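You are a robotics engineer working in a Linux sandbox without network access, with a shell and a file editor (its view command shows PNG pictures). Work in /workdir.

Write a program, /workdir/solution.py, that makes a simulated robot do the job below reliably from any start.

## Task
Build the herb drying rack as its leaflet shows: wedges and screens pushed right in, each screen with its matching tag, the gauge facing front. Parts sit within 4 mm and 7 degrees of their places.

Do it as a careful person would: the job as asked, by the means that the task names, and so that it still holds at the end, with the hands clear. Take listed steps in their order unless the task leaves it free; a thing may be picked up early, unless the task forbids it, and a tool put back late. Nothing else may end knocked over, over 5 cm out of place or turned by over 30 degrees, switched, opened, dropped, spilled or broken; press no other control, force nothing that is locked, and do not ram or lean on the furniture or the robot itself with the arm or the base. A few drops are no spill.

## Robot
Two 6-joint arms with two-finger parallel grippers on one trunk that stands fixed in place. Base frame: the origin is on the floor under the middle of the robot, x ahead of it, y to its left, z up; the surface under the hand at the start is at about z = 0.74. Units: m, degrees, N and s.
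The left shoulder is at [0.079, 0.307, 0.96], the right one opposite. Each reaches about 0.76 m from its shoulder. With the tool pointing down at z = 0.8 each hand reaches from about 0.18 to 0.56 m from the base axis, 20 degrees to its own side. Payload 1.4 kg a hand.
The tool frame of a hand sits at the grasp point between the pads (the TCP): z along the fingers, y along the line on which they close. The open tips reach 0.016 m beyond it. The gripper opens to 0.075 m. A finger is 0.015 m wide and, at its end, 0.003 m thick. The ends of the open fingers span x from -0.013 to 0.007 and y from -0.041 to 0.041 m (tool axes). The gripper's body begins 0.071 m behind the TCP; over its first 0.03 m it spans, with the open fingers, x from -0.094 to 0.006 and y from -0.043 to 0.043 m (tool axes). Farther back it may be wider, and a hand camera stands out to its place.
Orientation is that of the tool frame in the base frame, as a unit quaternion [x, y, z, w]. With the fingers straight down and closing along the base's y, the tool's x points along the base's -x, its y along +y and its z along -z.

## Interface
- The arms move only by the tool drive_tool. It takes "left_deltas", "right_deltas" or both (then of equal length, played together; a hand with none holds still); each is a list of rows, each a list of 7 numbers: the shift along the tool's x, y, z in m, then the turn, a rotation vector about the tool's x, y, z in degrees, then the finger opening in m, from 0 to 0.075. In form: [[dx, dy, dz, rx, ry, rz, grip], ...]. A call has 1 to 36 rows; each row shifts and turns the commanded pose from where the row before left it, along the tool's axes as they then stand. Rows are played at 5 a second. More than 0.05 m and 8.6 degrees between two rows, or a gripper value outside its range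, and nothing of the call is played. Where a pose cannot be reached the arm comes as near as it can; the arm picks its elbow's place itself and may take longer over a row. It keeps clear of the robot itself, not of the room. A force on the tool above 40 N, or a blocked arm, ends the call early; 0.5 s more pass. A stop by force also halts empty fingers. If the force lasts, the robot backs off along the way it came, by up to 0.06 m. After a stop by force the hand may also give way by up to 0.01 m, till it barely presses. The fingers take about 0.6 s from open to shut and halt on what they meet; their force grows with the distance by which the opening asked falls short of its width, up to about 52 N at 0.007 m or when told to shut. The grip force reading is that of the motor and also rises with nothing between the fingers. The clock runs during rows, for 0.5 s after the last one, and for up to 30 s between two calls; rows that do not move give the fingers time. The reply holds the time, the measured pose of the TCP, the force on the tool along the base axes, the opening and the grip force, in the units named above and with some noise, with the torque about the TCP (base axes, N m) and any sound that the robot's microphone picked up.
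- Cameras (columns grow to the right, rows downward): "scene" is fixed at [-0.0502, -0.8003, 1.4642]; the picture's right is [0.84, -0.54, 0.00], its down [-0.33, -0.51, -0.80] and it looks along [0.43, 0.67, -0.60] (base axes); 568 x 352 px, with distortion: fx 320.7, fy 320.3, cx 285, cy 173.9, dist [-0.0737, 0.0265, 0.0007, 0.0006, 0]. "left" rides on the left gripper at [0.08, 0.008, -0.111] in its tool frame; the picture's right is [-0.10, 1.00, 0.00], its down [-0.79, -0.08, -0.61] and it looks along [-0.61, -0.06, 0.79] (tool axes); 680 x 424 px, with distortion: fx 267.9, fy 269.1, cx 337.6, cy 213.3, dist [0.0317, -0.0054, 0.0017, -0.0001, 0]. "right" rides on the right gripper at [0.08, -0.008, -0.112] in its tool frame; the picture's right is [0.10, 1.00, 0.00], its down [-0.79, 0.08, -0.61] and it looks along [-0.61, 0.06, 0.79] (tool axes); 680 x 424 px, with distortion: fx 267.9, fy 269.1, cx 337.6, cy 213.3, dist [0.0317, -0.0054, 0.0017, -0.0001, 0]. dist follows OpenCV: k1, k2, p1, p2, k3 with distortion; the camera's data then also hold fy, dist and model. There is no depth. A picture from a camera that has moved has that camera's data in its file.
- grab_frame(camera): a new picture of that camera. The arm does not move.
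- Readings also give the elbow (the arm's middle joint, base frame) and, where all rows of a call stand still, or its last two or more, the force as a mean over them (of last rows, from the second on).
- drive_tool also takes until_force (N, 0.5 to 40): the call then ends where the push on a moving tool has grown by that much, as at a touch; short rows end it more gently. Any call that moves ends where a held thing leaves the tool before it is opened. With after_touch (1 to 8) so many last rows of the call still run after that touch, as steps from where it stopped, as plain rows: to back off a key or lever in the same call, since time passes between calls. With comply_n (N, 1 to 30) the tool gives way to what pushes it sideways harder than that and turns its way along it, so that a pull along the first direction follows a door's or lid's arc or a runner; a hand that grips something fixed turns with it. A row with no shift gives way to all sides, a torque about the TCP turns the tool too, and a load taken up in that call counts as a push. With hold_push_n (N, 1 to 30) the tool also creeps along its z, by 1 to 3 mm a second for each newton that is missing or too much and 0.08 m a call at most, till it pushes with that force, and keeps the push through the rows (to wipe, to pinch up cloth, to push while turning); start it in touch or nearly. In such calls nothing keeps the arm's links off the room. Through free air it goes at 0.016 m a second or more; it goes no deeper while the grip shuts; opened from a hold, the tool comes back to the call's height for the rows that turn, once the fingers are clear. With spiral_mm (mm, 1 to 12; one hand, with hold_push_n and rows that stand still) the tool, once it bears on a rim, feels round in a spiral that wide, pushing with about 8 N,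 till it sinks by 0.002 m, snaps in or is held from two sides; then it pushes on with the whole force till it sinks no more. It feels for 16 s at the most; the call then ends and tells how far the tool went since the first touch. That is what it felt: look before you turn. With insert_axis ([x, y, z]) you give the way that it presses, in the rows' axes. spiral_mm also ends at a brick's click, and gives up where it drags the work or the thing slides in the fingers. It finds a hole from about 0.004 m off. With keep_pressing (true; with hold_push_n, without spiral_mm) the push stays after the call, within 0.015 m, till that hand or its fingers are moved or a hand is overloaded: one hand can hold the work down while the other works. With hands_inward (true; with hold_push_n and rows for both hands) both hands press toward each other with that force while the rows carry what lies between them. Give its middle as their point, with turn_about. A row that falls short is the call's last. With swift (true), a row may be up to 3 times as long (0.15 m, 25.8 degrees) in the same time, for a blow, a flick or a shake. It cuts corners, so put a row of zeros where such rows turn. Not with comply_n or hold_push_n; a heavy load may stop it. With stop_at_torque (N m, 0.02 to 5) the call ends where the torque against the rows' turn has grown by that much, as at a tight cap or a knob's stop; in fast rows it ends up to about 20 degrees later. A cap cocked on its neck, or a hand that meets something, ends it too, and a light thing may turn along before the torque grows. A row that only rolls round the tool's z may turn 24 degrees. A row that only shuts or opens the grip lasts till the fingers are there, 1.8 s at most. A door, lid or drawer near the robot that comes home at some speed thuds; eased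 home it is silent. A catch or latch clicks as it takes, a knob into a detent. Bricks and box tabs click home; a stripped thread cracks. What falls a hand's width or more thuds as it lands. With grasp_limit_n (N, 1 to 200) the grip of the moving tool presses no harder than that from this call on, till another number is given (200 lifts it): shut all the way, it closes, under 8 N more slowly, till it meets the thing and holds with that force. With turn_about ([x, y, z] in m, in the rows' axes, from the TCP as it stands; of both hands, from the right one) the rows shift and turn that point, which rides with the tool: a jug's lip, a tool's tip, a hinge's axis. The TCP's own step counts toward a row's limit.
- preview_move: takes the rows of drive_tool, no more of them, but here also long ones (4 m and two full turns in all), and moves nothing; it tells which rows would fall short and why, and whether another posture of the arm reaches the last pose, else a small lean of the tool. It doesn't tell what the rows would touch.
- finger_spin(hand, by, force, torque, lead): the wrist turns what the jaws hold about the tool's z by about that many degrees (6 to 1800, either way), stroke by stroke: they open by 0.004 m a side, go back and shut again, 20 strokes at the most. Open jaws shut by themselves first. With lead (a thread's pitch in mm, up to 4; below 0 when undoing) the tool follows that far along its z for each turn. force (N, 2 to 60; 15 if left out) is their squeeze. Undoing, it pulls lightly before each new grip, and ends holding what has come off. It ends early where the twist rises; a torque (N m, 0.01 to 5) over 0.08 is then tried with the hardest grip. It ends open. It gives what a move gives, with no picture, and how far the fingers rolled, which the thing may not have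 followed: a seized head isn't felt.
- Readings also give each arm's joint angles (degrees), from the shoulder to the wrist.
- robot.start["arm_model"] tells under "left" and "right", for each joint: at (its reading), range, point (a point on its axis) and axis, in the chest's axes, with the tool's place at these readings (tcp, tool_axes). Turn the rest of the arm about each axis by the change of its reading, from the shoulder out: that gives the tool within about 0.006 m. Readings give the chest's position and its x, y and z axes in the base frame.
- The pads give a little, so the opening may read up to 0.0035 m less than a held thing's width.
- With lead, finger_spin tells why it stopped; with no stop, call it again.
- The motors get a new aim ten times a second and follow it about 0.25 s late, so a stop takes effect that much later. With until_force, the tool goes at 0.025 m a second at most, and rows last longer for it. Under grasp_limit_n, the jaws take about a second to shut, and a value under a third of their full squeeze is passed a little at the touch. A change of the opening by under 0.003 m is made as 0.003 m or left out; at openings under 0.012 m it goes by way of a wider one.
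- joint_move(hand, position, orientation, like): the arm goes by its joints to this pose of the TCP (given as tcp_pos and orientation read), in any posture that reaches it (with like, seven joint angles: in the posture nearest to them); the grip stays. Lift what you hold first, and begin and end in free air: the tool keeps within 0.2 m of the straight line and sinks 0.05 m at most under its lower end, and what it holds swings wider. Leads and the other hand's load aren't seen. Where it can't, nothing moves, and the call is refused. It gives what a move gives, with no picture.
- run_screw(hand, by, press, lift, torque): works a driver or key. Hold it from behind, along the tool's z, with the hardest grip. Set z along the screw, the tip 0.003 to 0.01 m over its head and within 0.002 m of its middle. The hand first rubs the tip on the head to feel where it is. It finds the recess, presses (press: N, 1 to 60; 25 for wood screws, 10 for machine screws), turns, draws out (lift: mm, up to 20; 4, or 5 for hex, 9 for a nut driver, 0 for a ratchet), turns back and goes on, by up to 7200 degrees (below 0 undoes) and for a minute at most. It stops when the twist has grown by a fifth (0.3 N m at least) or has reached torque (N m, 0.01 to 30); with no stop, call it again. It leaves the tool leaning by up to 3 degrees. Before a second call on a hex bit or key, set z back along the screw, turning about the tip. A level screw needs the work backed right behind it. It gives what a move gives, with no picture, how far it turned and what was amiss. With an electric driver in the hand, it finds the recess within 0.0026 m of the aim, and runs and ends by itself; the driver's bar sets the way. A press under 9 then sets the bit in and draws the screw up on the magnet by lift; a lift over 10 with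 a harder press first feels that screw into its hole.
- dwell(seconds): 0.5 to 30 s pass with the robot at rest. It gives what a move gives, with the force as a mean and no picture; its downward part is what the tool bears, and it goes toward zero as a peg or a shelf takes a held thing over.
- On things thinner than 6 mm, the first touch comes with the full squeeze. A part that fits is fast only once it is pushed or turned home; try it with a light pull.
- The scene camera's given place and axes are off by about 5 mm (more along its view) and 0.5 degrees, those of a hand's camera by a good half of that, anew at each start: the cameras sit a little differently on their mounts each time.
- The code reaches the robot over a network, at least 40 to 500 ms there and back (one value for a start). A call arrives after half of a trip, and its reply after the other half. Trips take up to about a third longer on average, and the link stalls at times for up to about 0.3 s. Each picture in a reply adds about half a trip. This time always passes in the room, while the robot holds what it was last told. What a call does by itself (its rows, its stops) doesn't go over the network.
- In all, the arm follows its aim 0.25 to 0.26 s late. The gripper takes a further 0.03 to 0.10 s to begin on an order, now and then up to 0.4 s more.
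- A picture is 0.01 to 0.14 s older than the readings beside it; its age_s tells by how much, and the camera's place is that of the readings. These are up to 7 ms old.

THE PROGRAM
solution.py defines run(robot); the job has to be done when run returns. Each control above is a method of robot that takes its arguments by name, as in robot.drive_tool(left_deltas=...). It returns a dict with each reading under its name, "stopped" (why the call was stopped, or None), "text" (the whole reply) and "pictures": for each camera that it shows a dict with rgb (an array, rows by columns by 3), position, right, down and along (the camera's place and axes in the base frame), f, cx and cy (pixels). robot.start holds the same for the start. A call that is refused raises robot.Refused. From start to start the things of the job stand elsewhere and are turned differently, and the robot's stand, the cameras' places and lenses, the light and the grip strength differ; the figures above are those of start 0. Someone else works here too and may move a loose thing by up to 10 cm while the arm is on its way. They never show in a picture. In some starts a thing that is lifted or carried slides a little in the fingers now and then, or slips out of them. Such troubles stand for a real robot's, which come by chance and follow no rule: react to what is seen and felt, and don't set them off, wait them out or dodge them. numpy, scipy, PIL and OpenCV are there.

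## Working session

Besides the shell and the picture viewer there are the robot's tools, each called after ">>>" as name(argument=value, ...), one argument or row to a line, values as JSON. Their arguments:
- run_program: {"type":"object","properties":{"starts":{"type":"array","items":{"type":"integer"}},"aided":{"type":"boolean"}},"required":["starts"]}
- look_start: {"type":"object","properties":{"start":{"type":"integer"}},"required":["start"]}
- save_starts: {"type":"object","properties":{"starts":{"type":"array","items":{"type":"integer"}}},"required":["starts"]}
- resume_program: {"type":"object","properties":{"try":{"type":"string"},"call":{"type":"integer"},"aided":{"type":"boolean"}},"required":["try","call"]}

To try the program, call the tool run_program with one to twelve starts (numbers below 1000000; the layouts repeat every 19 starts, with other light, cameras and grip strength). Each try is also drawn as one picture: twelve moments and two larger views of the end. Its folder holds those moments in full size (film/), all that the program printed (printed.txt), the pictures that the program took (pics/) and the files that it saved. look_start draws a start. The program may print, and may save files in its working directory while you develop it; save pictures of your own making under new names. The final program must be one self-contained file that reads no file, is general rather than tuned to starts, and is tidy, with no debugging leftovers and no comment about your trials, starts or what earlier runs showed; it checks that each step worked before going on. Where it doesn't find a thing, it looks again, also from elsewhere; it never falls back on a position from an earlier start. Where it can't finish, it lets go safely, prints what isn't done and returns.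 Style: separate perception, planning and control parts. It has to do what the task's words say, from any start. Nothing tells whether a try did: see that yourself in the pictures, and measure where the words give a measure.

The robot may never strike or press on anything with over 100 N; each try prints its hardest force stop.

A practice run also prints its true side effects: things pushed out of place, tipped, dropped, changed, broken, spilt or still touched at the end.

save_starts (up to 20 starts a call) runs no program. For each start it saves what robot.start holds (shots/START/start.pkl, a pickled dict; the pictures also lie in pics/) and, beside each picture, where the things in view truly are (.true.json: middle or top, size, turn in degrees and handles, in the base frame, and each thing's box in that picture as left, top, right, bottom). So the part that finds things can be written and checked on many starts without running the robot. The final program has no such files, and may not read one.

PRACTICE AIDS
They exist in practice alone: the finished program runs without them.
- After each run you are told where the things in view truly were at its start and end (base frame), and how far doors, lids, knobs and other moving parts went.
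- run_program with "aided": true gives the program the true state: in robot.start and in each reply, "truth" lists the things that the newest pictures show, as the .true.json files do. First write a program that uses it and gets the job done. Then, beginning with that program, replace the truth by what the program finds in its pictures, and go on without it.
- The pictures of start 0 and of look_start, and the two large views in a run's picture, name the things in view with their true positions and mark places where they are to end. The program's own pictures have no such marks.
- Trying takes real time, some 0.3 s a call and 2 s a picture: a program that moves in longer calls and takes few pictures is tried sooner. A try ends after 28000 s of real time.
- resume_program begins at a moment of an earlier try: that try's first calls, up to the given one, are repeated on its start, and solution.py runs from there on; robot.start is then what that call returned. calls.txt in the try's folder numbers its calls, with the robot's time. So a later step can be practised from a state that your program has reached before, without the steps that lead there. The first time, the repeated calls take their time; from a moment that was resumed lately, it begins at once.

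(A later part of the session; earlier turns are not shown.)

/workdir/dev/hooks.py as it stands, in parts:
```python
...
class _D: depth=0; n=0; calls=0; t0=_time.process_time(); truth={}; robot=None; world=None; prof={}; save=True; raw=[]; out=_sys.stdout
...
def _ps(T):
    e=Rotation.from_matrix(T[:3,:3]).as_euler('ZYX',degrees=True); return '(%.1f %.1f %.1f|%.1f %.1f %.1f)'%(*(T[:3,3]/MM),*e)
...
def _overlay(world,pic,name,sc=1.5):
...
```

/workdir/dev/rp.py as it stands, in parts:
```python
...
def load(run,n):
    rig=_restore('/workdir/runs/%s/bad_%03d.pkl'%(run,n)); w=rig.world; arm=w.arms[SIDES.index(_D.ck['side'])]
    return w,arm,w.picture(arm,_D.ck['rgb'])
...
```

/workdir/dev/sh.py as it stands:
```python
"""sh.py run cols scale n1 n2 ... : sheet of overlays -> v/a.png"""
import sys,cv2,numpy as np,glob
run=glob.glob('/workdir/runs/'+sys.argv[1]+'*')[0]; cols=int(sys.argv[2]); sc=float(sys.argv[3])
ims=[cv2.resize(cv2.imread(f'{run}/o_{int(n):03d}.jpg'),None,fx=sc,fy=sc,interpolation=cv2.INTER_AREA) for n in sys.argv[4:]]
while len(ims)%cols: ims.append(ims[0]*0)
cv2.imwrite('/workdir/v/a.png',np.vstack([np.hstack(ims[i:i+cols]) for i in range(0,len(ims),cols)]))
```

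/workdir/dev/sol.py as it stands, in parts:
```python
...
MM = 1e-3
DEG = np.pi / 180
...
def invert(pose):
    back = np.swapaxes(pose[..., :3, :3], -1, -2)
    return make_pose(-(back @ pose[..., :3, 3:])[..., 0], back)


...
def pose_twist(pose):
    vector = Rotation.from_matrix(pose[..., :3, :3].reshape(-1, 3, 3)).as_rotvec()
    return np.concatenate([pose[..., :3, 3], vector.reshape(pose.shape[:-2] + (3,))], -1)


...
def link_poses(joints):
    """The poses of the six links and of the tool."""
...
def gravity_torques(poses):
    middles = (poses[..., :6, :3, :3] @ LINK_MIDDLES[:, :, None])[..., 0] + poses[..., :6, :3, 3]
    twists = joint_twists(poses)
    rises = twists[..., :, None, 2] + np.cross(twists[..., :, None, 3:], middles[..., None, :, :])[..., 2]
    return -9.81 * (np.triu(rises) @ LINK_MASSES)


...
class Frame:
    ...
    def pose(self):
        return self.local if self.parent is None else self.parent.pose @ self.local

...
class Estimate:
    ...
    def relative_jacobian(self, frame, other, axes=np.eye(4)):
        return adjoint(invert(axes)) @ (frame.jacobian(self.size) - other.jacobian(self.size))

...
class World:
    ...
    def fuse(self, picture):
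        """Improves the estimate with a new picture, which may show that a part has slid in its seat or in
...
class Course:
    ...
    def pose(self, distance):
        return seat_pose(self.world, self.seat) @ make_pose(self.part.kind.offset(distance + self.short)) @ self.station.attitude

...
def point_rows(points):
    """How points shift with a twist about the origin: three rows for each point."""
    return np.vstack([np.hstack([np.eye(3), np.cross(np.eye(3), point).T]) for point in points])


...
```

View /workdir/v/a.png

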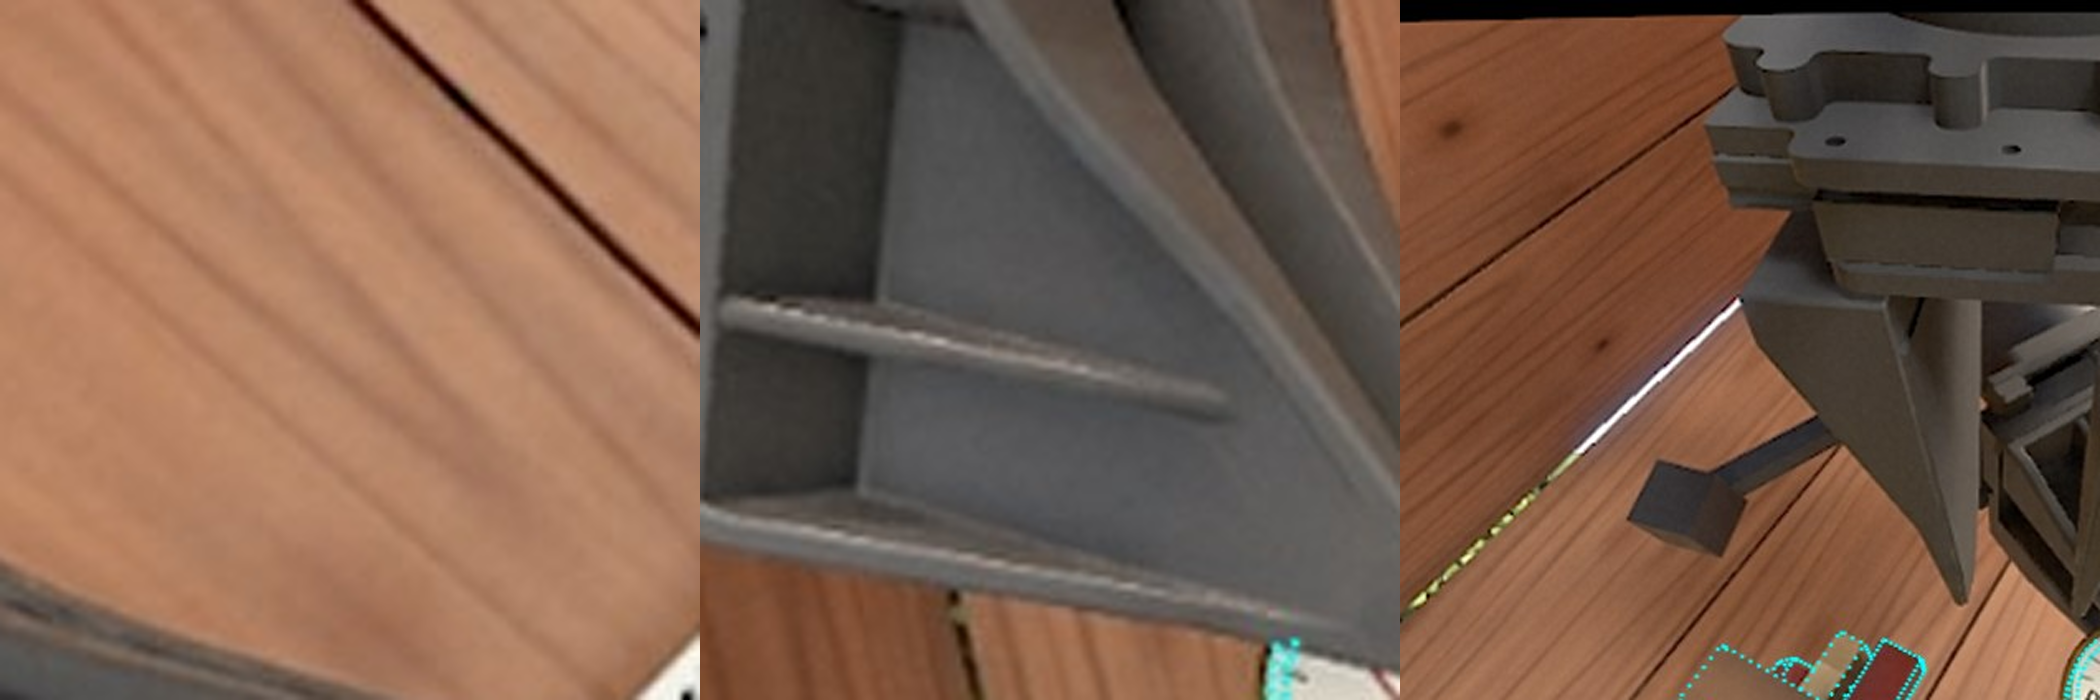

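```bash
cd /workdir; cat src/40_estimate.py src/54_views.py
```

```text
# ==================================================================================================
# Perception: the estimate of where everything is
# ==================================================================================================

def spread(shift, angle):
    """Standard deviations of a twist, from millimetres and degrees: one number or three of each."""
    return np.concatenate([np.broadcast_to(shift, 3) * MM, np.broadcast_to(angle, 3) * DEG])


class Frame:
    """A pose that is estimated relative to a parent frame, or to the board if it has none."""
    slot = slice(0, 0)

    def __init__(self, parent, value):
        self.parent, self.value = parent, value

    @property
    def local(self):
        return self.value

    @property
    def pose(self):
        return self.local if self.parent is None else self.parent.pose @ self.local

    def stepped(self, value, step):
        return value @ twist_pose(step)

    def own_jacobian(self):
        return adjoint(self.pose)

    def jacobian(self, size):
        """The twist of this frame about the board's origin for a change in each unknown."""
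        matrix = np.zeros((6, size)) if self.parent is None else self.parent.jacobian(size)
        if self.slot.stop:
            matrix[:, self.slot] = self.own_jacobian()
        return matrix


class Body(Frame):
    """A frame with a shape.  It takes part in seeing and planning only while it is known."""

    def __init__(self, name, shape, parent=None, value=np.eye(4), known=True):
        super().__init__(parent, value)
        self.name, self.shape, self.known = name, shape, known

    @property
    def centre(self):
        return place_of(self.pose, self.shape.centre)

    @property
    def held(self):
        return isinstance(self.parent, Arm)


class Part(Body):
    """A loose part of the kit.  grip is how it was last taken, seat its place in the rack once it is
    there, and lost_at where it was last if it has gone missing."""

    def __init__(self, kind):
        super().__init__(kind.name, kind.shape, known=False)
        self.kind, self.grip, self.seat, self.lost_at = kind, None, None, None


class Arm(Frame):
    """An arm.  As a frame it is the true pose of the tool, and its value is the joints' errors."""

    def __init__(self, side, robot_frame):
        super().__init__(Frame(robot_frame, ARM_ROOTS[side] @ ROOT_ERROR_USUAL), JOINT_ERROR_USUAL)
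        self.side = side
        self.camera = Frame(self, np.eye(4))
        self.joints = np.zeros(6)
        self.heading_drift = 0.0
        self.opening = FULL_OPENING

    def errors(self, joints):
        return (joint_error_factors(joints, self.heading_drift) * self.value.reshape(4, 6)).sum(-2)

    @property
    def true_joints(self):
        return self.joints + self.errors(self.joints)

    @property
    def local(self):
        return tool_pose(self.true_joints)

    def stepped(self, value, step):
        return value + step

    def own_jacobian(self):
        twists = joint_twists(link_poses(self.true_joints)).T
        factors = joint_error_factors(self.joints, self.heading_drift)
        return adjoint(self.parent.pose) @ np.tile(twists, 4) * factors.ravel()

    def links_at(self, joints):
        """The links' true poses when the joints read these angles."""
        return self.parent.pose @ link_poses(joints + self.errors(joints))

    def joints_for(self, tool):
        """The joint readings at which the tool truly has a pose."""
        true = solve_joints(invert(self.parent.pose) @ tool)
        return true - self.errors(true - self.errors(true))


class Estimate:
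    """The frames and the joint covariance of their errors: an iterated Kalman filter."""

    def __init__(self):
        self.frames, self.covariance = [], np.zeros((0, 0))

    @property
    def size(self):
        return len(self.covariance)

    def add(self, frame, spreads):
        frame.slot = slice(self.size, self.size + len(spreads))
        self.covariance = np.pad(self.covariance, (0, len(spreads)))
        self.covariance[frame.slot, frame.slot] = np.diag(spreads ** 2)
        self.frames.append(frame)
        return frame

    def loosen(self, frame, spreads, axes):
        """Adds uncertainty to a frame, with spreads given in the axes of some pose."""
        mapping = adjoint(invert(frame.pose) @ axes) * spreads
        self.covariance[frame.slot, frame.slot] += mapping @ mapping.T

    def reset(self, frame, parent, value, spreads, axes=None):
        """Gives a frame a new parent and pose, unrelated to its old one."""
        frame.parent, frame.value = parent, value
        self.covariance[frame.slot] = self.covariance[:, frame.slot] = 0
        self.loosen(frame, spreads, frame.pose if axes is None else axes)

    def arm_moved(self, arm, joints):
        """Takes new joint readings; the posture-bound part of the arm's error fades with the move."""
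        change = joints - arm.joints
        kept = np.exp(-length(change) / (25 * DEG))
        fading = slice(arm.slot.stop - 6, arm.slot.stop)
        self.covariance[fading] *= kept
        self.covariance[:, fading] *= kept
        self.covariance[fading, fading] += np.diag((1 - kept ** 2) * JOINT_ERROR_SPREAD[-6:] ** 2)
        arm.value = arm.value * np.repeat([1, 1, 1, kept], 6)
        arm.heading_drift = float(np.clip(arm.heading_drift + change[0] / (0.15 * DEG), -1, 1))
        arm.joints = joints

    def relative_jacobian(self, frame, other, axes=np.eye(4)):
        return adjoint(invert(axes)) @ (frame.jacobian(self.size) - other.jacobian(self.size))

    def values(self):
        return [frame.value for frame in self.frames]

    def belief(self):
        return self.values(), self.covariance.copy()

    def restore(self, belief):
        self.apply(belief[0], np.zeros(self.size))
        self.covariance = belief[1].copy()

    def apply(self, values, correction):
        for frame, value in zip(self.frames, values):
            frame.value = frame.stepped(value, correction[frame.slot])

    def narrowed(self, information):
        """The covariance after measurements with this information matrix."""
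        result = np.linalg.solve(np.eye(self.size) + self.covariance @ information, self.covariance)
        return (result + result.T) / 2


# ==================================================================================================
# Planning: where to take pictures from
# ==================================================================================================

VIEW_ROOM = 4 * DEG
VIEW_CLEARANCE = 18 * MM
VIEWS_COMPARED = 24
AMPLE_EXTENT = 250          # pixels of edges by which a thing is known for sure


def point_rows(points):
    """How points shift with a twist about the origin: three rows for each point."""
    return np.vstack([np.hstack([np.eye(3), np.cross(np.eye(3), point).T]) for point in points])


def view_postures(world, arm, space, foci, distances, lowest, shunned):
    """Random free postures whose camera has one of the foci in view, from none of the shunned directions."""
    rng, count = world.rng, 1500
    focus = foci[rng.integers(len(foci), size=count)]
    outward = focus - arm.parent.pose[:3, 3]
    tools = aimed_tool(np.zeros(3), np.arctan2(outward[:, 1], outward[:, 0]) + rng.normal(0, 50 * DEG, count),
                       rng.uniform(-25, 95, count) * DEG, rng.normal(0, 40 * DEG, count))
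    rays = unit(world.lenses[arm].rays(rng.uniform((190, 60), (490, 200), (count, 2))))
    in_tool = transform(arm.camera.value, rays * rng.uniform(*distances, (count, 1)))
    tools[:, :3, 3] = focus - (tools[:, :3, :3] @ in_tool[..., None])[..., 0]
    joints, eyes = arm.joints_for(tools), place_of(tools, arm.camera.value[:3, 3])
    good = (joint_room(joints) > VIEW_ROOM) & (np.minimum(tools[:, 2, 3], eyes[:, 2]) > lowest)
    for eye in shunned:
        good &= (unit(eyes - focus) * unit(eye - focus)).sum(1) < np.cos(25 * DEG)
    joints = joints[good][:12 * VIEWS_COMPARED]
    return joints[space.clearance(joints, arm.opening) > VIEW_CLEARANCE][:VIEWS_COMPARED] if len(joints) else joints


def ranked_views(world, spaces, foci, distances, worth, lowest=0.0, shunned=()):
    """Pairs of an arm and its joints, the most worthwhile first; `spaces` has the room of each arm
    that may move, and worth(arm, sight) rates an arm as it stands."""
    views = []
    for arm, space in spaces.items():
        sight, present = Sight(world, arm), arm.joints
        for joints in view_postures(world, arm, space, np.reshape(foci, (-1, 3)), distances, lowest, shunned):
            arm.joints = joints
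            views.append((worth(arm, sight) * np.exp(-0.25 * length((joints - present) * JOINT_LEVERS)), arm, joints))
            arm.joints = present
    return [(arm, joints) for value, arm, joints in sorted(views, key=lambda view: -view[0]) if value > 0]


def measuring_worth(world, bodies, question):
    """Rates a view by how much it would sharpen some quantities, given as rows over the unknowns."""
    estimate = world.estimate
    before = np.trace(question @ estimate.covariance @ question.T)

    def worth(arm, sight):
        camera, information = arm.camera.pose, np.zeros((estimate.size, estimate.size))
        for body in bodies:
            few = body.shape.sketch[0][0]
            edges = sight.visible(camera, body, few).moved(body.pose)
            if len(edges) >= 8:
                _, _, rows, across, along = edge_geometry(sight.lens, camera, edges)
                share = len(body.shape.edges) / len(few)
                weights = edge_weights(0.3 * share, edges.labels, across, along * body.shape.spacing)
                weights *= min(share * along.sum() * body.shape.spacing / AMPLE_EXTENT, 1) ** 3
                jacobian = estimate.relative_jacobian(body, arm.camera)
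                information += jacobian.T @ (edge_information(sight.lens, camera, edges, rows, weights) @ rows) @ jacobian
        return np.log(before / np.trace(question @ estimate.narrowed(information) @ question.T))

    return worth


def sharpness(sight, camera, points):
    """From 0 to 1, how well a camera shows small things at points on the ground."""
    offsets = camera[:3, 3] - points
    return sight.sees(camera, points) * np.minimum(0.3 / length(offsets), 1) ** 2 * np.clip(1.5 * unit(offsets)[:, 2], 0, 1)


def covering_worth(points, needs):
    """Rates a view by how much it shows of ground that needs looking at."""
    return lambda arm, sight: needs @ sharpness(sight, arm.camera.pose, points)
```

```bash
cd /workdir; sed -n '/JOINT_ERROR_USUAL =/,/^def tool_pose/p' src/30_arm.py | head -60; grep -n "def joint_error_factors" -A12 src/30_arm.py; cat dev/rp.py; sed -n 40,110p dev/hooks.py
```

```text
JOINT_ERROR_USUAL = np.array([[0, 0, 0, 0, 0, 0], [0, 0.05, 0.01, 0.36, 0.6, 0.3],
                              [-0.09, 0, 0, 0.12, 0.1, 0], [0, 0, 0, 0, 0, 0]]).ravel() * DEG
JOINT_ERROR_SPREAD = np.array([[0.5, 0.6, 0.6, 1.8, 1.8, 1.8], [0, 0.04, 0.04, 0.15, 0.25, 0.3],
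                               [0.04, 0, 0, 0.06, 0.06, 0.05], [0.05, 0.04, 0.04, 0.08, 0.08, 0.1]]).ravel() * DEG
ROOT_ERROR_USUAL = twist_pose([0, 0, -1.3 * MM, 0, -1.05 * DEG, 0])
ROOT_ERROR_SPREAD = np.array([4 * MM, 4 * MM, 2.5 * MM, 0.2 * DEG, 0.4 * DEG, 0.1 * DEG])
CAMERA_ERROR_SPREAD = np.array([2.5 * MM] * 3 + [0.7 * DEG] * 3)


def joint_error_factors(joints, heading_drift):
    """What the four rows of error terms are multiplied by; heading_drift is joint 1's last way."""
    torques = gravity_torques(link_poses(joints))
    slack = np.tanh(torques / 0.03)
    slack[..., 0] = heading_drift
    return np.stack([np.ones_like(torques), torques, slack, np.ones_like(torques)], -2)


# A finger's sections from the tip back, in the tool's axes: z, the back edge's x, and the thickness.
FINGER_SECTIONS = np.array([[16, -4, 2.5], [0, -19, 4.5], [-10, -28, 6.5], [-20, -38, 10], [-32, -50, 15.5],
                            [-41, -63, 19.5], [-48, -80, 22], [-52, -96, 23], [-70, -96, 28]]) * MM
FINGER_FRONT = 7 * MM
PAD_SPOTS = np.array([[-1, 0, 11], [-3, 0, 6], [-5, 0, 1]]) * MM
PAD = make_pose(PAD_SPOTS[1])
HAND_BODY = block((-96, 8), 84, (-90, -61))[0]


def finger_corners(sections):
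    """Corners of the finger on the side of +y, with the hand shut."""
    return np.array([(x, y, z) for z, back, thickness in sections
                     for x in (FINGER_FRONT, back) for y in (0, thickness)])


def finger_points():
    points = []
    for z in np.array([16, 12, 8, 4, 0, -5, -10, -16, -22, -29, -36, -43, -48, -52, -61, -70]) * MM:
        back, thickness = (np.interp(-z, -FINGER_SECTIONS[:, 0], FINGER_SECTIONS[:, i]) for i in (1, 2))
        count = min(2 + int((FINGER_FRONT - back) / (6 * MM)), 7)
        points += [(x, y, z) for x in np.linspace(FINGER_FRONT, back, count) for y in (0, thickness)]
        points += [(x, thickness / 2, z) for x in (FINGER_FRONT, back) if thickness > 8 * MM]
    return np.array(points)


FINGER_POINTS = finger_points()
FINGER_HULLS = [finger_corners(FINGER_SECTIONS[:4]), finger_corners(FINGER_SECTIONS[3:6]),
                finger_corners(FINGER_SECTIONS[5:])]


def sphere_row(start, end, count, radius):
    return np.column_stack([np.linspace(start, end, count), np.full(count, radius)]) * MM


# Spheres that cover the rest of the arm, as x, y, z and radius, by the index of their link.
ARM_SPHERES = {
    0: sphere_row((0, 0, -75), (15, 0, 0), 3, 55),
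    1: sphere_row((0, 0, 50), (0, 0, 264), 6, 45),
    2: sphere_row((10, 0, 50), (245, 0, 60), 8, 38),
    3: np.vstack([sphere_row((25, 0, 0), (50, 0, 5), 2, 36), sphere_row((74, 0, 47), (74, 0, 70), 2, 36)]),
    6: np.vstack([*(sphere_row((-86, y, -78), (-3, y, -78), 6, 13) for y in (-32, -11, 11, 32)),
                  sphere_row((-44, 0, -105), (-44, 0, -175), 5, 31), sphere_row((-83, -9, -97), (-83, 9, -97), 2, 16),
                  sphere_row((-10, 0, -121), (70, 0, -121), 9, 9), sphere_row((88, -9, -121), (88, 9, -121), 2, 17)]),
81:def joint_error_factors(joints, heading_drift):
82-    """What the four rows of error terms are multiplied by; heading_drift is joint 1's last way."""
83-    torques = gravity_torques(link_poses(joints))
84-    slack = np.tanh(torques / 0.03)
85-    slack[..., 0] = heading_drift
86-    return np.stack([np.ones_like(torques), torques, slack, np.ones_like(torques)], -2)
87-
88-
89-# A finger's sections from the tip back, in the tool's axes: z, the back edge's x, and the thickness.
90-FINGER_SECTIONS = np.array([[16, -4, 2.5], [0, -19, 4.5], [-10, -28, 6.5], [-20, -38, 10], [-32, -50, 15.5],
91-                            [-41, -63, 19.5], [-48, -80, 22], [-52, -96, 23], [-70, -96, 28]]) * MM
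92-FINGER_FRONT = 7 * MM
93-PAD_SPOTS = np.array([[-1, 0, 11], [-3, 0, 6], [-5, 0, 1]]) * MM
"""replay a saved fuse: python3 rp.py RUN N [seeds]"""
import sys; exec(open('/workdir/dev/sol.py').read().split('def run(robot)')[0].split('# ---- dev hooks ----')[0]); exec(open('/workdir/dev/hooks.py').read())
def load(run,n):
    rig=_restore('/workdir/runs/%s/bad_%03d.pkl'%(run,n)); w=rig.world; arm=w.arms[SIDES.index(_D.ck['side'])]
    return w,arm,w.picture(arm,_D.ck['rgb'])
if __name__=='__main__':
    _os.chdir('/workdir/v'); _D.save=False
    for seed in range(int(sys.argv[3]) if len(sys.argv)>3 else 1):
        w,arm,pic=load(sys.argv[1],int(sys.argv[2])); w.rng=np.random.default_rng(seed); p=w.load_of(arm)
        if seed==0: _overlay(w,pic,'prior')
        v=p and p.value; w.fuse(pic)
        if p: print(pose_twist(invert(PAD)@p.value@invert(v)@PAD)/(MM,MM,MM,DEG,DEG,DEG))
        if seed==0: _overlay(w,pic,'post')
    cv2.imwrite('a.png',np.hstack([cv2.imread('o_prior.jpg'),cv2.imread('o_post.jpg')]))
            e=sight.visible(pic.pose,b,b.shape.edges); uv=pic.lens.pixels(transform(invert(pic.pose)@b.pose,e.points))
            f=pic.fits.get(b); col=(255,255,0) if f is None or f.score>=GOOD_FIT else (0,0,255)
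            for p in (uv+.5)*sc-.5: cv2.circle(im,(int(round(p[0]*8)),int(round(p[1]*8))),5,col,-1,cv2.LINE_AA,3)
    im=np.ascontiguousarray(im[::-1,::-1]); cv2.putText(im,name,(5,18),0,0.6,(0,255,255),2); cv2.imwrite('o_'+name+'.jpg',im,[1,88])
_fuse=World.fuse
def _fuse2(self,pic,bodies=None):
    before=_snapshot(_D.rig) if _D.save and hasattr(_D,'rig') else None
    hv={b:b.value for b in self.bodies if isinstance(b.parent,Arm)}; _fuse(self,pic); r=pic.matched; _D.n+=1
    if before and (KEEP_ALL or not r or any(np.abs(pose_twist(invert(PAD)@b.value@invert(v)@PAD)/(MM,MM,MM,DEG,DEG,DEG)).max()>3 for b,v in hv.items()) or any(isinstance(b.parent,Arm) and b.parent is pic.arm and f.edges<0.5 for b,f in pic.fits.items())):
        before.update(rgb=_D.reply['pictures'][pic.arm.side]['rgb'],side=pic.arm.side,start=None); _pickle.dump(before,open('bad_%03d.pkl'%_D.n,'wb'))
    _log('pic',_D.n,pic.arm.side,'OK' if r else 'UNMATCHED','%.2f'%Fit.joined(pic.fits.values()).edges,' '.join('%s %.2f/%.1f/%d'%(b.name[:3]+b.name.split()[-1][0],f.edges,f.colour,f.extent) for b,f in pic.fits.items() if f.extent>(0 if b.held or b is getattr(_D,'part',None) else 100 if f.score<GOOD_FIT else 9999)))
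    if self.parts[2].seat and abs(self.parts[2].pose[1,3]-getattr(_D,'lean',0))>1*MM: _D.lean=self.parts[2].pose[1,3]; _log('    LEAN %.1f'%(_D.lean/MM))
    for b,v in hv.items():
        d=pose_twist(invert(PAD)@b.value@invert(v)@PAD)/(MM,MM,MM,DEG,DEG,DEG)
        if np.abs(d).max()>1: _log('    in hand moved',d)
    if _D.save: _overlay(self,pic,'%03d'%_D.n); _errs(self)
    return r
World.fuse=_fuse2
_TN={'wedge':'wedge key','gauge':'humidity gauge'}
def _errs(w):
    ts=[t for t in getattr(_D,'reply',{}).get('truth') or [] if isinstance(t,dict)]
    for t in ts:
        if t['name']=='rack base': _D.base=np.array(t['centre'])
    p=getattr(_D,'part',None); out=[]
    if p is None or not hasattr(_D,'base'): return
    c=getattr(_D,'course',None)
    for b in [p]+([h for h in c.holders if h is not w.base] if c and c.part is p else []):
        cand=[(w.robot.pose[:3,:3]@(t['centre']-_D.base)+w.base.centre,t) for t in ts if t['name']==_TN.get(b.name,b.name)]
        if cand and b.known:
            q,t=min(cand,key=lambda c:length(c[0]-b.centre))
            if length(q-b.centre)>3*MM or b.held and abs(t['tilt']-np.arccos(min(abs(b.pose[2,2]),1))/DEG)>2.5: out.append('%s %s tilt %.0f/%d'%(b.name[:5],(b.centre-q)/MM,np.arccos(min(abs(b.pose[2,2]),1))/DEG,t['tilt']))
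    if out: _log('    ERR',*out)
_KEYS={'time','truth','stopped','chest position','chest axes'}|{s+'_'+k for s in SIDES for k in ('tcp_pos','orientation','force','moment','grip_width','finger_force','joint angles','elbow','mean force')}|{s+" joints allow a turn about the tool's z of" for s in SIDES}
class _Robot:
    def __init__(s,r): s.r=r; s.start=r.start; s.Refused=r.Refused
    def __getattr__(s,n):
        def f(**k):
            rep=getattr(s.r,n)(**k); _D.calls+=1
            for t in rep.get('truth') or []:
                if isinstance(t,dict):
                    for k in [k for k in _D.truth if k[0]==t['name'] and k[1]<_D.calls]: del _D.truth[k]
                    _D.truth.setdefault((t['name'],_D.calls),[]).append(t)
            m=_resource.getrusage(0).ru_maxrss//1024
            if m>getattr(_D,'mem',300)+60: _D.mem=m; _log('MEM',m)
            _D.reply=rep
            if rep.get('stopped'): _log('STOPPED',rep['stopped'])
            for l in rep['text'].split('\n') if n=='drive_tool' else ():
                if l.split(':')[0] not in _KEYS: _log('TEXT',l[:200])
            return rep
        return f
def _report(world):
    R=invert(world.robot.pose); _log('board',_ps(R))
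    for b in world.bodies[1:]:
        c=max([k[1] for k in _D.truth if k[0].split()[-1]==b.name.split()[-1] and k[0].split()[0] in b.name+' humidity' or k[0]=='wedge key'==b.name+' key'],default=None)
        ts=[t for k,v in _D.truth.items() if k[1]==c and (k[0]==b.name or b.name in k[0]) for t in v]
        p=place_of(R,b.centre); t=min(ts,key=lambda t:length(p-t['centre'])) if ts else None
        _log('  %-17s'%b.name,b.known,_ps(b.pose),'' if t is None else 'truth c%d d=%s yaw %.0f (est %.0f) tilt %s'%(c,(p-t['centre'])/MM,t['yaw'],Rotation.from_matrix((R@b.pose)[:3,:3]).as_euler('ZYX',degrees=True)[0]-90,t['tilt']))
def _profile(): _log({k:(v[0],round(v[1])) for k,v in _D.prof.items()})
def _snapshot(rig):
    w=rig.world; e=w.estimate
    return dict(values=e.values(),cov=e.covariance.copy(),calls=_D.calls,n=_D.n,parents=[e.frames.index(f.parent) if f.parent in e.frames else None for f in e.frames],
      known=[b.known for b in w.bodies],seats=[None if p.seat is None else w.seats.index(p.seat) for p in w.parts],
      arms=[(a.joints,a.heading_drift,a.opening,vars(rig.orders[a]),None) for a in w.arms],goal=getattr(_D,'goal',None),start=_D.start,grips=[None if p.grip is None else vars(p.grip) for p in w.parts])
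def _checkpoint(rig,name): _pickle.dump(_snapshot(rig),open('ck_%s_c%d.pkl'%(name.replace(' ','_'),_D.calls),'wb'))
def _restore(path,robot=None):
    d=_pickle.load(open(path,'rb')); _D.ck=d
    if d['start'] is None:
        import glob; d['start']=_pickle.load(open(_os.path.dirname(path)+'/start.pkl','rb'))
    _D.start=d['start']; w=World(d['start']); e=w.estimate
    for f,v,p in zip(e.frames,d['values'],d['parents']): f.value=v; f.parent=None if p is None else e.frames[p]
    w.searching=False; w.disturbed=True; e.covariance=d["cov"]; _D.calls=d['calls']; _D.n=d['n']
```

```bash
cd /workdir; export OMP_NUM_THREADS=1 OPENBLAS_NUM_THREADS=1; cat > dev/t36.py <<'E'
import sys; sys.argv=sys.argv; exec(open('/workdir/dev/rp.py').read().split("if __name__")[0])
_os.chdir('/workdir/v'); _D.save=False
for n in map(int,sys.argv[2:]):
    w,arm,pic=load(sys.argv[1],n)
    for a in w.arms:
        J=point_rows(a.pose[None,:3,3])@w.estimate.relative_jacobian(a,w.base); C=J@w.estimate.covariance@J.T
        print(n,a.side,'joints',a.joints/DEG,'std',np.sqrt(np.diag(C))/MM,'tq',gravity_torques(link_poses(a.joints)))
        print((a.value.reshape(4,6)/DEG).round(2)); print((np.sqrt(np.diag(w.estimate.covariance))[a.slot].reshape(4,6)/DEG).round(2))
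    print('base',_ps(w.base.pose))
E
cd dev; python3 t36.py 038_start7 159 2>&1 | head -40; grep -n "printoptions" hooks.py; grep -c "pic.*left" ../runs/038_start7/log.txt; ../lb 038_start7 0 740 2>/dev/null| grep plan | cut -c1-100; cd ..; ./lb 038_start7 0 740 | grep plan | cut -c1-100
```

```text
159 left joints [-34.7  48.8 -48.4  32.7 -49.3  30.1] std [0.5 0.5 0.6] tq [-0.  11.2  5.6  1.   0.2 -0. ]
[[ 0.7  0.4  0.8  4.5 -0.3  0.3]
 [ 0.   0.1 -0.   0.3  0.6  0.3]
 [-0.1  0.   0.   0.1  0.1  0. ]
 [ 0.   0.   0.   0.   0.  -0. ]]
[[0.3 0.1 0.1 0.1 0.  0.2]
 [0.  0.  0.  0.  0.2 0.3]
 [0.  0.  0.  0.1 0.  0. ]
 [0.1 0.  0.  0.1 0.1 0.1]]
159 right joints [-19.  -19.1   9.8  51.  -25.5  22.4] std [0.5 0.4 0.5] tq [-0.   2.9  5.3  1.   0.1 -0. ]
[[ 1.   0.2  0.1 -1.1 -0.1 -2.7]
 [ 0.   0.1  0.   0.3  0.6  0.3]
 [-0.1  0.   0.   0.1  0.1  0. ]
 [-0.   0.  -0.  -0.  -0.  -0. ]]
[[0.3 0.1 0.1 0.  0.  0.1]
 [0.  0.  0.  0.  0.1 0.3]
 [0.  0.  0.  0.  0.  0. ]
 [0.1 0.  0.  0.1 0.1 0.1]]
base (74.7 0.1 0.1|-0.0 -0.1 -0.0)
3:np.set_printoptions(precision=1,suppress=True,linewidth=220)
106
c58 plan side frame l8 c0.17 (79 337 193|1 -85 -0) > (64 -72 197|0 -85 0)
c58 plan side frame l8 c2.08 (41 393 176|-0 -45 -0) > (-122 290 362|-145 -34 69)
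c97 plan side frame l8 c0.14 (80 393 199|-0 -50 -0) > (66 71 203|-0 -50 0)
c124 plan top bar r48 c0.88 (68 -330 18|0 -49 -0) > (75 18 222|90 -50 -0)
c156 plan wedge r13 c0.70 (-85 -64 24|-71 -25 0) > (69 -43 244|-0 -25 0) short 19
c156 plan wedge r14 c2.75 (101 -400 30|27 -39 -0) > (7 -368 30|-61 -40 0)
c200 plan squeeze wedge r48 c0.93 (69 -56 246|-0 -20 0) > (69 -66 246|-0 -20 0)
c237 plan wedge r14 c1.42 (100 -400 29|27 -54 -0) > (74 36 249|90 -55 -0) short 19
c266 plan squeeze wedge r48 c0.99 (62 56 243|-0 -40 -0) > (64 65 244|-0 -40 0)
c311 plan nettle screen r14 c0.67 (-107 -146 19|-74 -25 -0) > (-1 0 67|0 -25 -0)
c354 plan nettle tag r4 c4.05 (-115 328 35|89 -24 -0) > (-53 -207 30|19 -25 -0)
c386 plan nettle tag r36 c0.82 (-54 -195 19|-70 -50 0) > (-3 43 72|0 -49 -0)
c427 plan push nettle screen l14 c0.19 (-4 -1 56|0 -65 0) > (1 -0 56|0 -65 -0)
c449 plan calendula screen r14 c0.60 (23 204 19|0 -44 0) > (-0 -0 105|0 -45 -0)
c487 plan calendula tag r4 c1.85 (-115 377 34|89 -35 0) > (6 24 119|93 -34 -6)
c526 plan push calendula screen l14 c0.18 (-1 -1 92|-0 -74 -0) > (1 -0 93|0 -74 -0)
c547 plan lavender screen r14 c1.95 (-134 205 21|0 0 0) > (-167 -345 21|16 -0 0)
c572 plan lavender screen r14 c0.59 (-171 -346 16|17 -60 -0) > (-1 -0 141|0 -59 -0)
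c605 plan lavender tag l36 c1.20 (-49 334 34|-0 -45 0) > (5 45 158|0 -45 0)
c640 plan chamomile screen r14 c0.49 (27 -205 20|-0 -14 -0) > (4 -0 182|-0 -14 -0)
c674 plan chamomile tag l36 c1.20 (-49 395 34|-0 -45 0) > (5 42 196|0 -45 -0)
c708 plan gauge r14 c2.64 (-81 -445 20|-12 9 0) > (-83 -34 45|-47 -55 0)
c729 plan gauge l14 c0.24 (-81 -37 51|-47 -65 -0) > (75 7 259|-89 -65 -0)
c58 plan side frame l8 c0.17 (79 337 193|1 -85 -0) > (64 -72 197|0 -85 0)
c58 plan side frame l8 c2.08 (41 393 176|-0 -45 -0) > (-122 290 362|-145 -34 69)
c97 plan side frame l8 c0.14 (80 393 199|-0 -50 -0) > (66 71 203|-0 -50 0)
c124 plan top bar r48 c0.88 (68 -330 18|0 -49 -0) > (75 18 222|90 -50 -0)
c156 plan wedge r13 c0.70 (-85 -64 24|-71 -25 0) > (69 -43 244|-0 -25 0) short 19
c156 plan wedge r14 c2.75 (101 -400 30|27 -39 -0) > (7 -368 30|-61 -40 0)
c200 plan squeeze wedge r48 c0.93 (69 -56 246|-0 -20 0) > (69 -66 246|-0 -20 0)
c237 plan wedge r14 c1.42 (100 -400 29|27 -54 -0) > (74 36 249|90 -55 -0) short 19
c266 plan squeeze wedge r48 c0.99 (62 56 243|-0 -40 -0) > (64 65 244|-0 -40 0)
c311 plan nettle screen r14 c0.67 (-107 -146 19|-74 -25 -0) > (-1 0 67|0 -25 -0)
c354 plan nettle tag r4 c4.05 (-115 328 35|89 -24 -0) > (-53 -207 30|19 -25 -0)
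c386 plan nettle tag r36 c0.82 (-54 -195 19|-70 -50 0) > (-3 43 72|0 -49 -0)
c427 plan push nettle screen l14 c0.19 (-4 -1 56|0 -65 0) > (1 -0 56|0 -65 -0)
c449 plan calendula screen r14 c0.60 (23 204 19|0 -44 0) > (-0 -0 105|0 -45 -0)
c487 plan calendula tag r4 c1.85 (-115 377 34|89 -35 0) > (6 24 119|93 -34 -6)
c526 plan push calendula screen l14 c0.18 (-1 -1 92|-0 -74 -0) > (1 -0 93|0 -74 -0)
c547 plan lavender screen r14 c1.95 (-134 205 21|0 0 0) > (-167 -345 21|16 -0 0)
c572 plan lavender screen r14 c0.59 (-171 -346 16|17 -60 -0) > (-1 -0 141|0 -59 -0)
c605 plan lavender tag l36 c1.20 (-49 334 34|-0 -45 0) > (5 45 158|0 -45 0)
c640 plan chamomile screen r14 c0.49 (27 -205 20|-0 -14 -0) > (4 -0 182|-0 -14 -0)
c674 plan chamomile tag l36 c1.20 (-49 395 34|-0 -45 0) > (5 42 196|0 -45 -0)
c708 plan gauge r14 c2.64 (-81 -445 20|-12 9 0) > (-83 -34 45|-47 -55 0)
c729 plan gauge l14 c0.24 (-81 -37 51|-47 -65 -0) > (75 7 259|-89 -65 -0)
```

```bash
cd /workdir; export OMP_NUM_THREADS=1 OPENBLAS_NUM_THREADS=1; cat > dev/t37.py <<'E'
import sys; sys.argv=sys.argv; exec(open('/workdir/dev/rp.py').read().split("if __name__")[0])
_os.chdir('/workdir/v'); _D.save=False; ims=[]
for n in map(int,sys.argv[2:]):
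    w,arm,pic=load(sys.argv[1],n); a=w.arms[0]; before=a.pose
    _overlay(w,pic,'prior')
    f=slice(a.slot.stop-6,a.slot.stop); w.estimate.covariance[f,f]+=np.diag((np.array([.5,.5,.5,1.5,1.5,1.5])*DEG)**2)
    w.fuse(pic)
    print(n,(a.value.reshape(4,6)/DEG)[3], 'tool moved',(a.pose-before)[:3,3]/MM, pose_twist(invert(before)@a.pose)/(MM,MM,MM,DEG,DEG,DEG))
    _overlay(w,pic,'post'); ims.append(np.hstack([cv2.imread('o_prior.jpg'),cv2.imread('o_post.jpg')]))
cv2.imwrite('a.png',np.vstack(ims))
E
cd dev; python3 t37.py 038_start7 159 161 2>&1 | head -40; grep -n "left_joint" ../runs/038_start7/printed.txt | head -2
```

```text
    6 c746  pic 159 left UNMATCHED 0.35 sidf 0.26/-0.1/615 topb 0.00/0.5/349 chat 0.06/0.3/101 gaug 0.68/-0.3/176
159 [ 0.  0.  0.  0.  0. -0.] tool moved [0. 0. 0.] [0. 0. 0. 0. 0. 0.]
    7 c749  pic 161 right OK 1.03 gaug 0.91/0.7/503
    7 c749      in hand moved [ 9.1  0.  -1.9  0.  -1.3  0. ]
161 [-0.2  0.2  0.2 -0.6 -2.7  1.1] tool moved [-5.7 -4.5  1.1] [-2.9 -5.7  3.6  2.4 -1.5  1.4]
```

View /workdir/v/a.png

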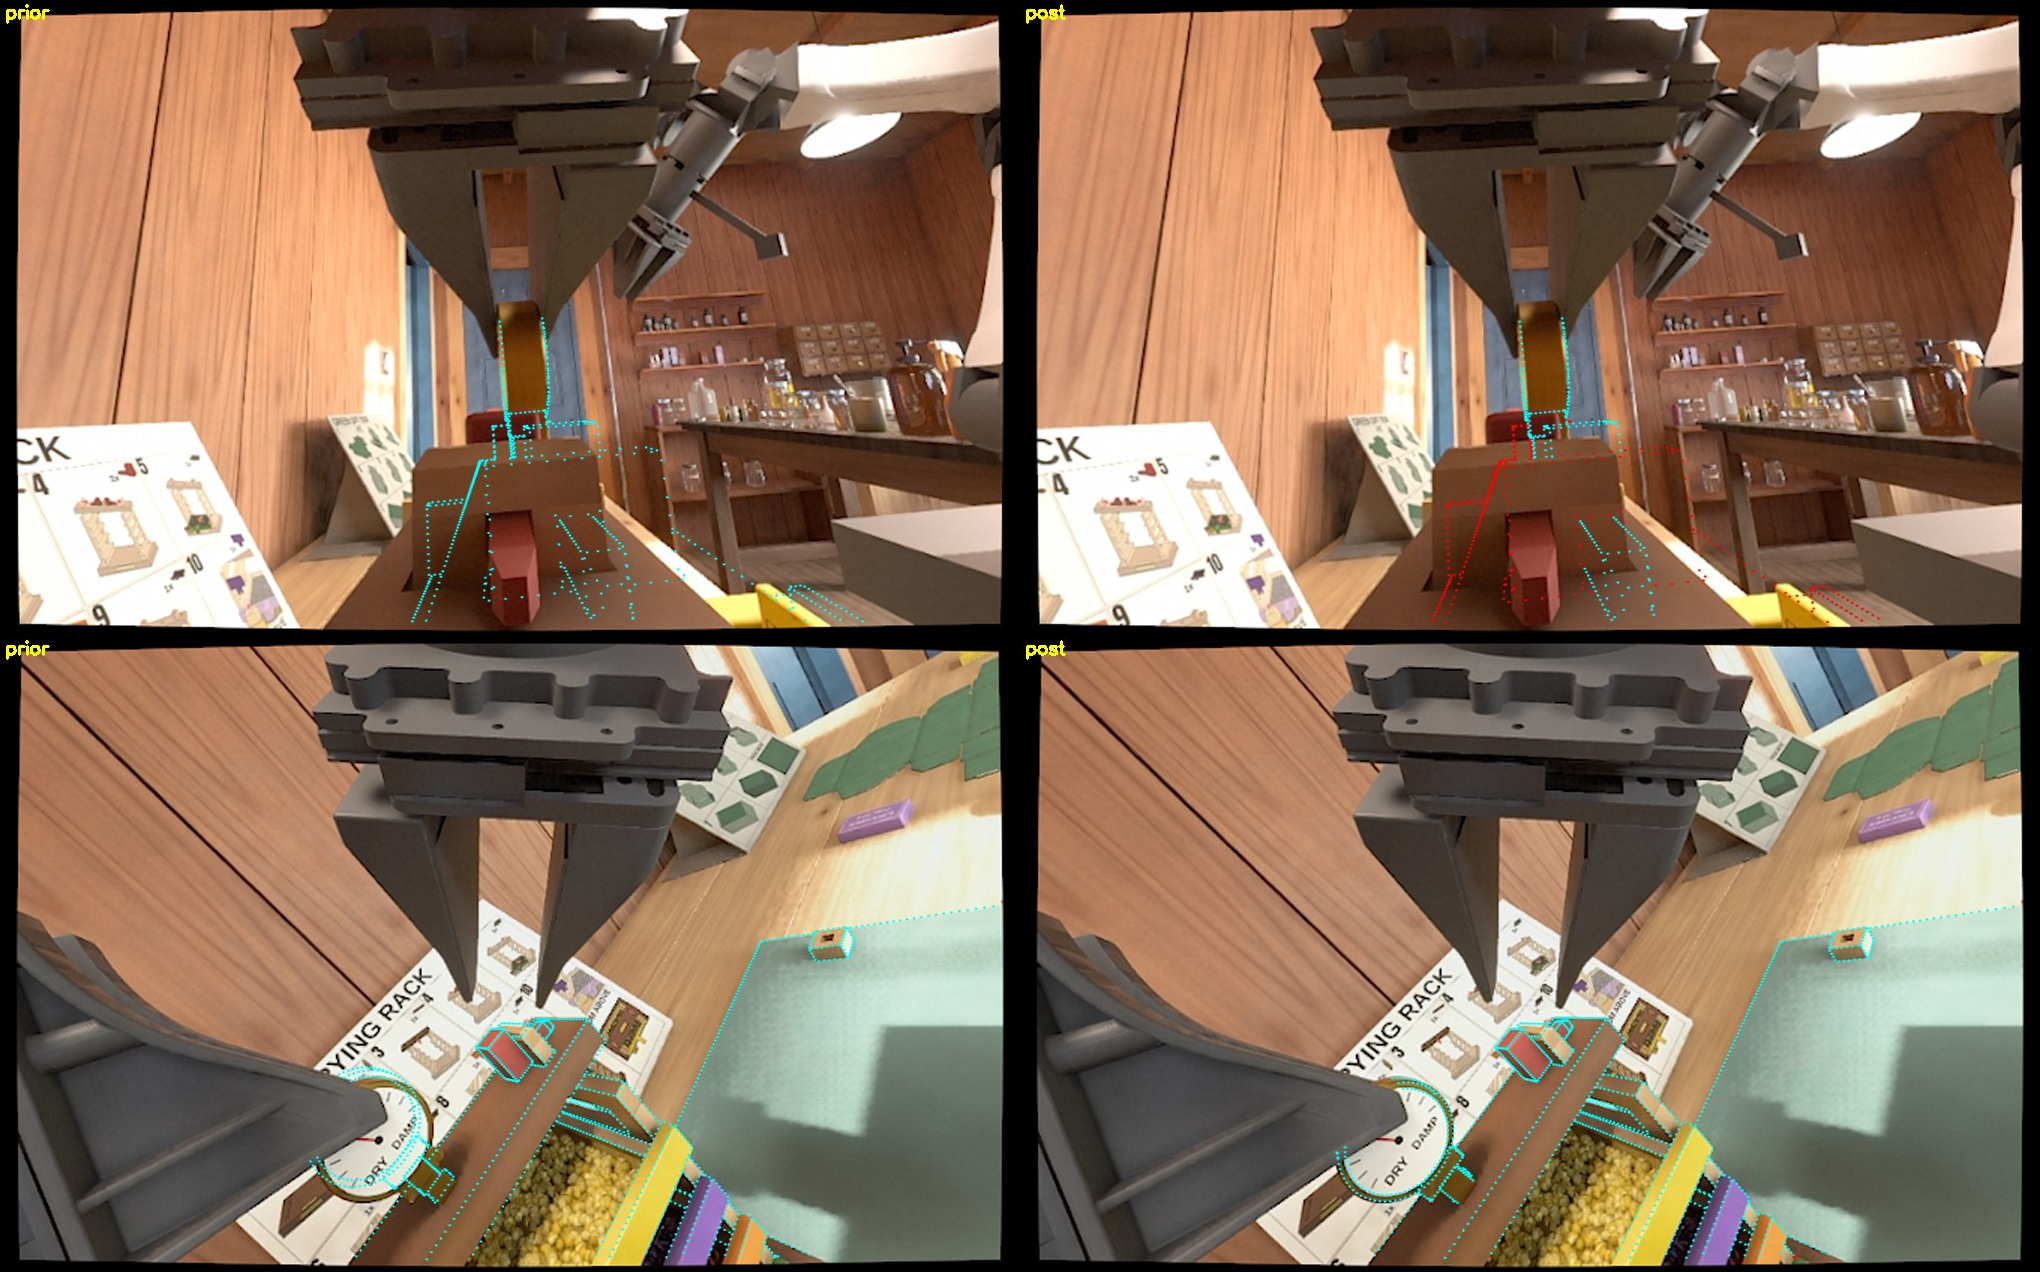

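```bash
cd /workdir; grep -E "pic.* left|ERR" runs/038_start7/log.txt | awk '{ if ($3=="pic") printf "\n%s %s %s %s", $2,$4,$6,$7; else printf "  | %s", substr($0,index($0,"ERR")+4,40)}' | cut -c1-130 | awk 'NR>20' | head -100; python3 dev/sh.py 038_start7 2 1.0 157 158
```

```text
c107 37 OK 0.87  | side  [-7.4  1.1  0.3] tilt 1/1
c109 38 OK 0.82  | side  [-3.2  1.5  0.8] tilt 0/0
c121 40 OK 0.77
c124 41 OK 0.93  | top b [3.2 0.3 0.2] tilt 0/0  | top b [3.3 0.3 0.5] tilt 0/0
c140 45 OK 0.84
c156 47 OK 0.90
c175 51 OK 0.72
c179 52 OK 0.93
c181 53 OK 0.95
c183 54 OK 1.02
c188 56 OK 0.76
c193 57 OK 0.74  | wedge [ 4.9  0.4 -0.5] tilt 1/0  | wedge [ 4.5  1.7 -0.2] tilt 0/0
c255 66 OK 0.85
c260 67 OK 0.95
c266 69 OK 0.95
c330 75 OK 0.86  | nettl [-5.1 -1.5 -0.6] tilt 0/0  | nettl [-5.  -0.3 -0.9] tilt 1/0  | nettl [-5.  -0.6 -0.5] tilt 2/0
c402 87 OK 0.96
c404 88 OK 0.83
c406 89 OK 0.93
c415 90 OK 0.94
c417 91 OK 0.96  | nettl [-2.9  1.2  0.3] tilt 0/0
c427 94 OK 0.88
c431 95 OK 0.78
c439 96 OK 0.90
c446 97 OK 0.77
c449 98 OK 0.91  | calen [-3.  -0.  -0.1] tilt 0/0  | calen [-3.5  0.5  0.2] tilt 0/0
c465 102 OK 0.96  | calen [-5.  -3.4 -0.5] tilt 0/0  | calen [-5.6 -2.6  0.1] tilt 1/0  | calen [-5.6 -2.4  0. ] tilt 1/0
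c507 110 OK 0.83
c512 111 OK 0.86
c514 112 OK 0.83
c521 114 OK 0.98
c526 116 OK 0.93
c530 117 OK 0.84
c538 118 OK 0.84
c545 119 OK 0.84  | laven [-3.7 -2.4 -0.1] tilt 0/0  | laven [-3.3 -1.7  1. ] tilt 0/0  | laven [ 3.6 -1.8  0.3] tilt 1/0  | laven
c587 128 OK 0.79
c608 131 OK 1.01  | laven [-4.5 -1.6 -0.3] tilt 0/0
c617 132 OK 1.01  | laven [-4.  -1.6 -0.1] tilt 0/0
c620 133 OK 0.86
c637 137 OK 0.86
c640 138 OK 0.84  | chamo [3.1 0.3 0.1] tilt 0/0
c656 142 OK 0.86
c677 145 OK 1.06  | chamo [-6.9 -0.8 -0.3] tilt 0/0
c682 146 OK 1.07  | chamo [-7.9 -1.4  0.5] tilt 0/0
c684 147 OK 0.91
c705 151 OK 0.83
c708 152 OK 0.90  | gauge [ 5.4 -1.3 -0.4] tilt 64/63  | gauge [ 5.6 -1.6 -0.8] tilt 63/63  | gauge [ 2.4 -4.2 -0.4] tilt 0/0
c734 157 OK 0.83  | gauge [ 2.  -3.7 -0.2] tilt 0/0
c743 158 OK 0.85  | gauge [ 2.  -4.3 -0.8] tilt 0/0
c746 159 OK -0.10  | gauge [10.1  0.9  4.3] tilt 1/3
c747 160 OK -0.11  | gauge [10.1  0.7  4.2] tilt 1/3  | gauge [ 9.9  0.4 -4.9] tilt 1/3
c781 163 OK 0.45  | gauge [-0.6  0.7 -5.7] tilt 1/2
c782 164 OK 0.47  | gauge [-0.7 -0.5 -5.7] tilt 1/2  | gauge [1.7 7.1 0.1] tilt 2/2
c792 166 OK 0.10  | gauge [ 9.2 15.8 26.5] tilt 1/2 top b [-  | gauge [ 9.4 15.6 25.9] tilt 1/2  | gauge [10.5 15.8 26.7] tilt 1/2
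c814 171 OK -0.03  | gauge [ 9.3 20.5 25.1] tilt 1/3 top b [-  | gauge [10.4 20.3 24.6] tilt 1/3  | gauge [11.6 19.8 24.5] tilt 1/
c836 175 UNMATCHED -0.11  | gauge [10.9  4.1  6.7] tilt 2/2
c837 176 UNMATCHED -0.08  | gauge [10.9  4.1  6.7] tilt 2/2  | gauge [11.7  3.1  4.6] tilt 2/2
c857 178 OK -0.01  | gauge [12.7  3.9  5.6] tilt 0/1 top b [-  | gauge [13.8  4.   5.3] tilt 0/1  | gauge [15.5  3.8  5.2] tilt 0/
c885 183 OK 0.96  | gauge [ 5.8 -4.7 -0.3] tilt 0/1
c892 184 OK 0.90  | gauge [ 4.1 -3.8 -0.5] tilt 0/0
c914 188 OK 0.92
c925 190 OK 0.65
c930 192 OK 0.82
c944 199 OK 0.88
c946 200 OK 0.92
c948 201 OK 0.92
c952 203 OK 0.93
c956 204 OK 0.90
c963 205 OK 0.84
c969 206 OK 0.86
c972 207 OK 0.99
c974 208 OK 0.87
c976 209 OK 0.99
c978 210 OK 0.84
c980 211 OK 0.83
c982 212 OK 0.85
c984 213 OK 0.90
c986 214 OK 1.03
c989 215 OK 0.92
c991 216 OK 0.95
c993 217 OK 0.91
c995 218 OK 0.88
c997 219 OK 0.92
c999 220 OK 0.91
c1001 221 OK 0.88
c1003 222 OK 0.86
c1005 223 OK 1.04
```

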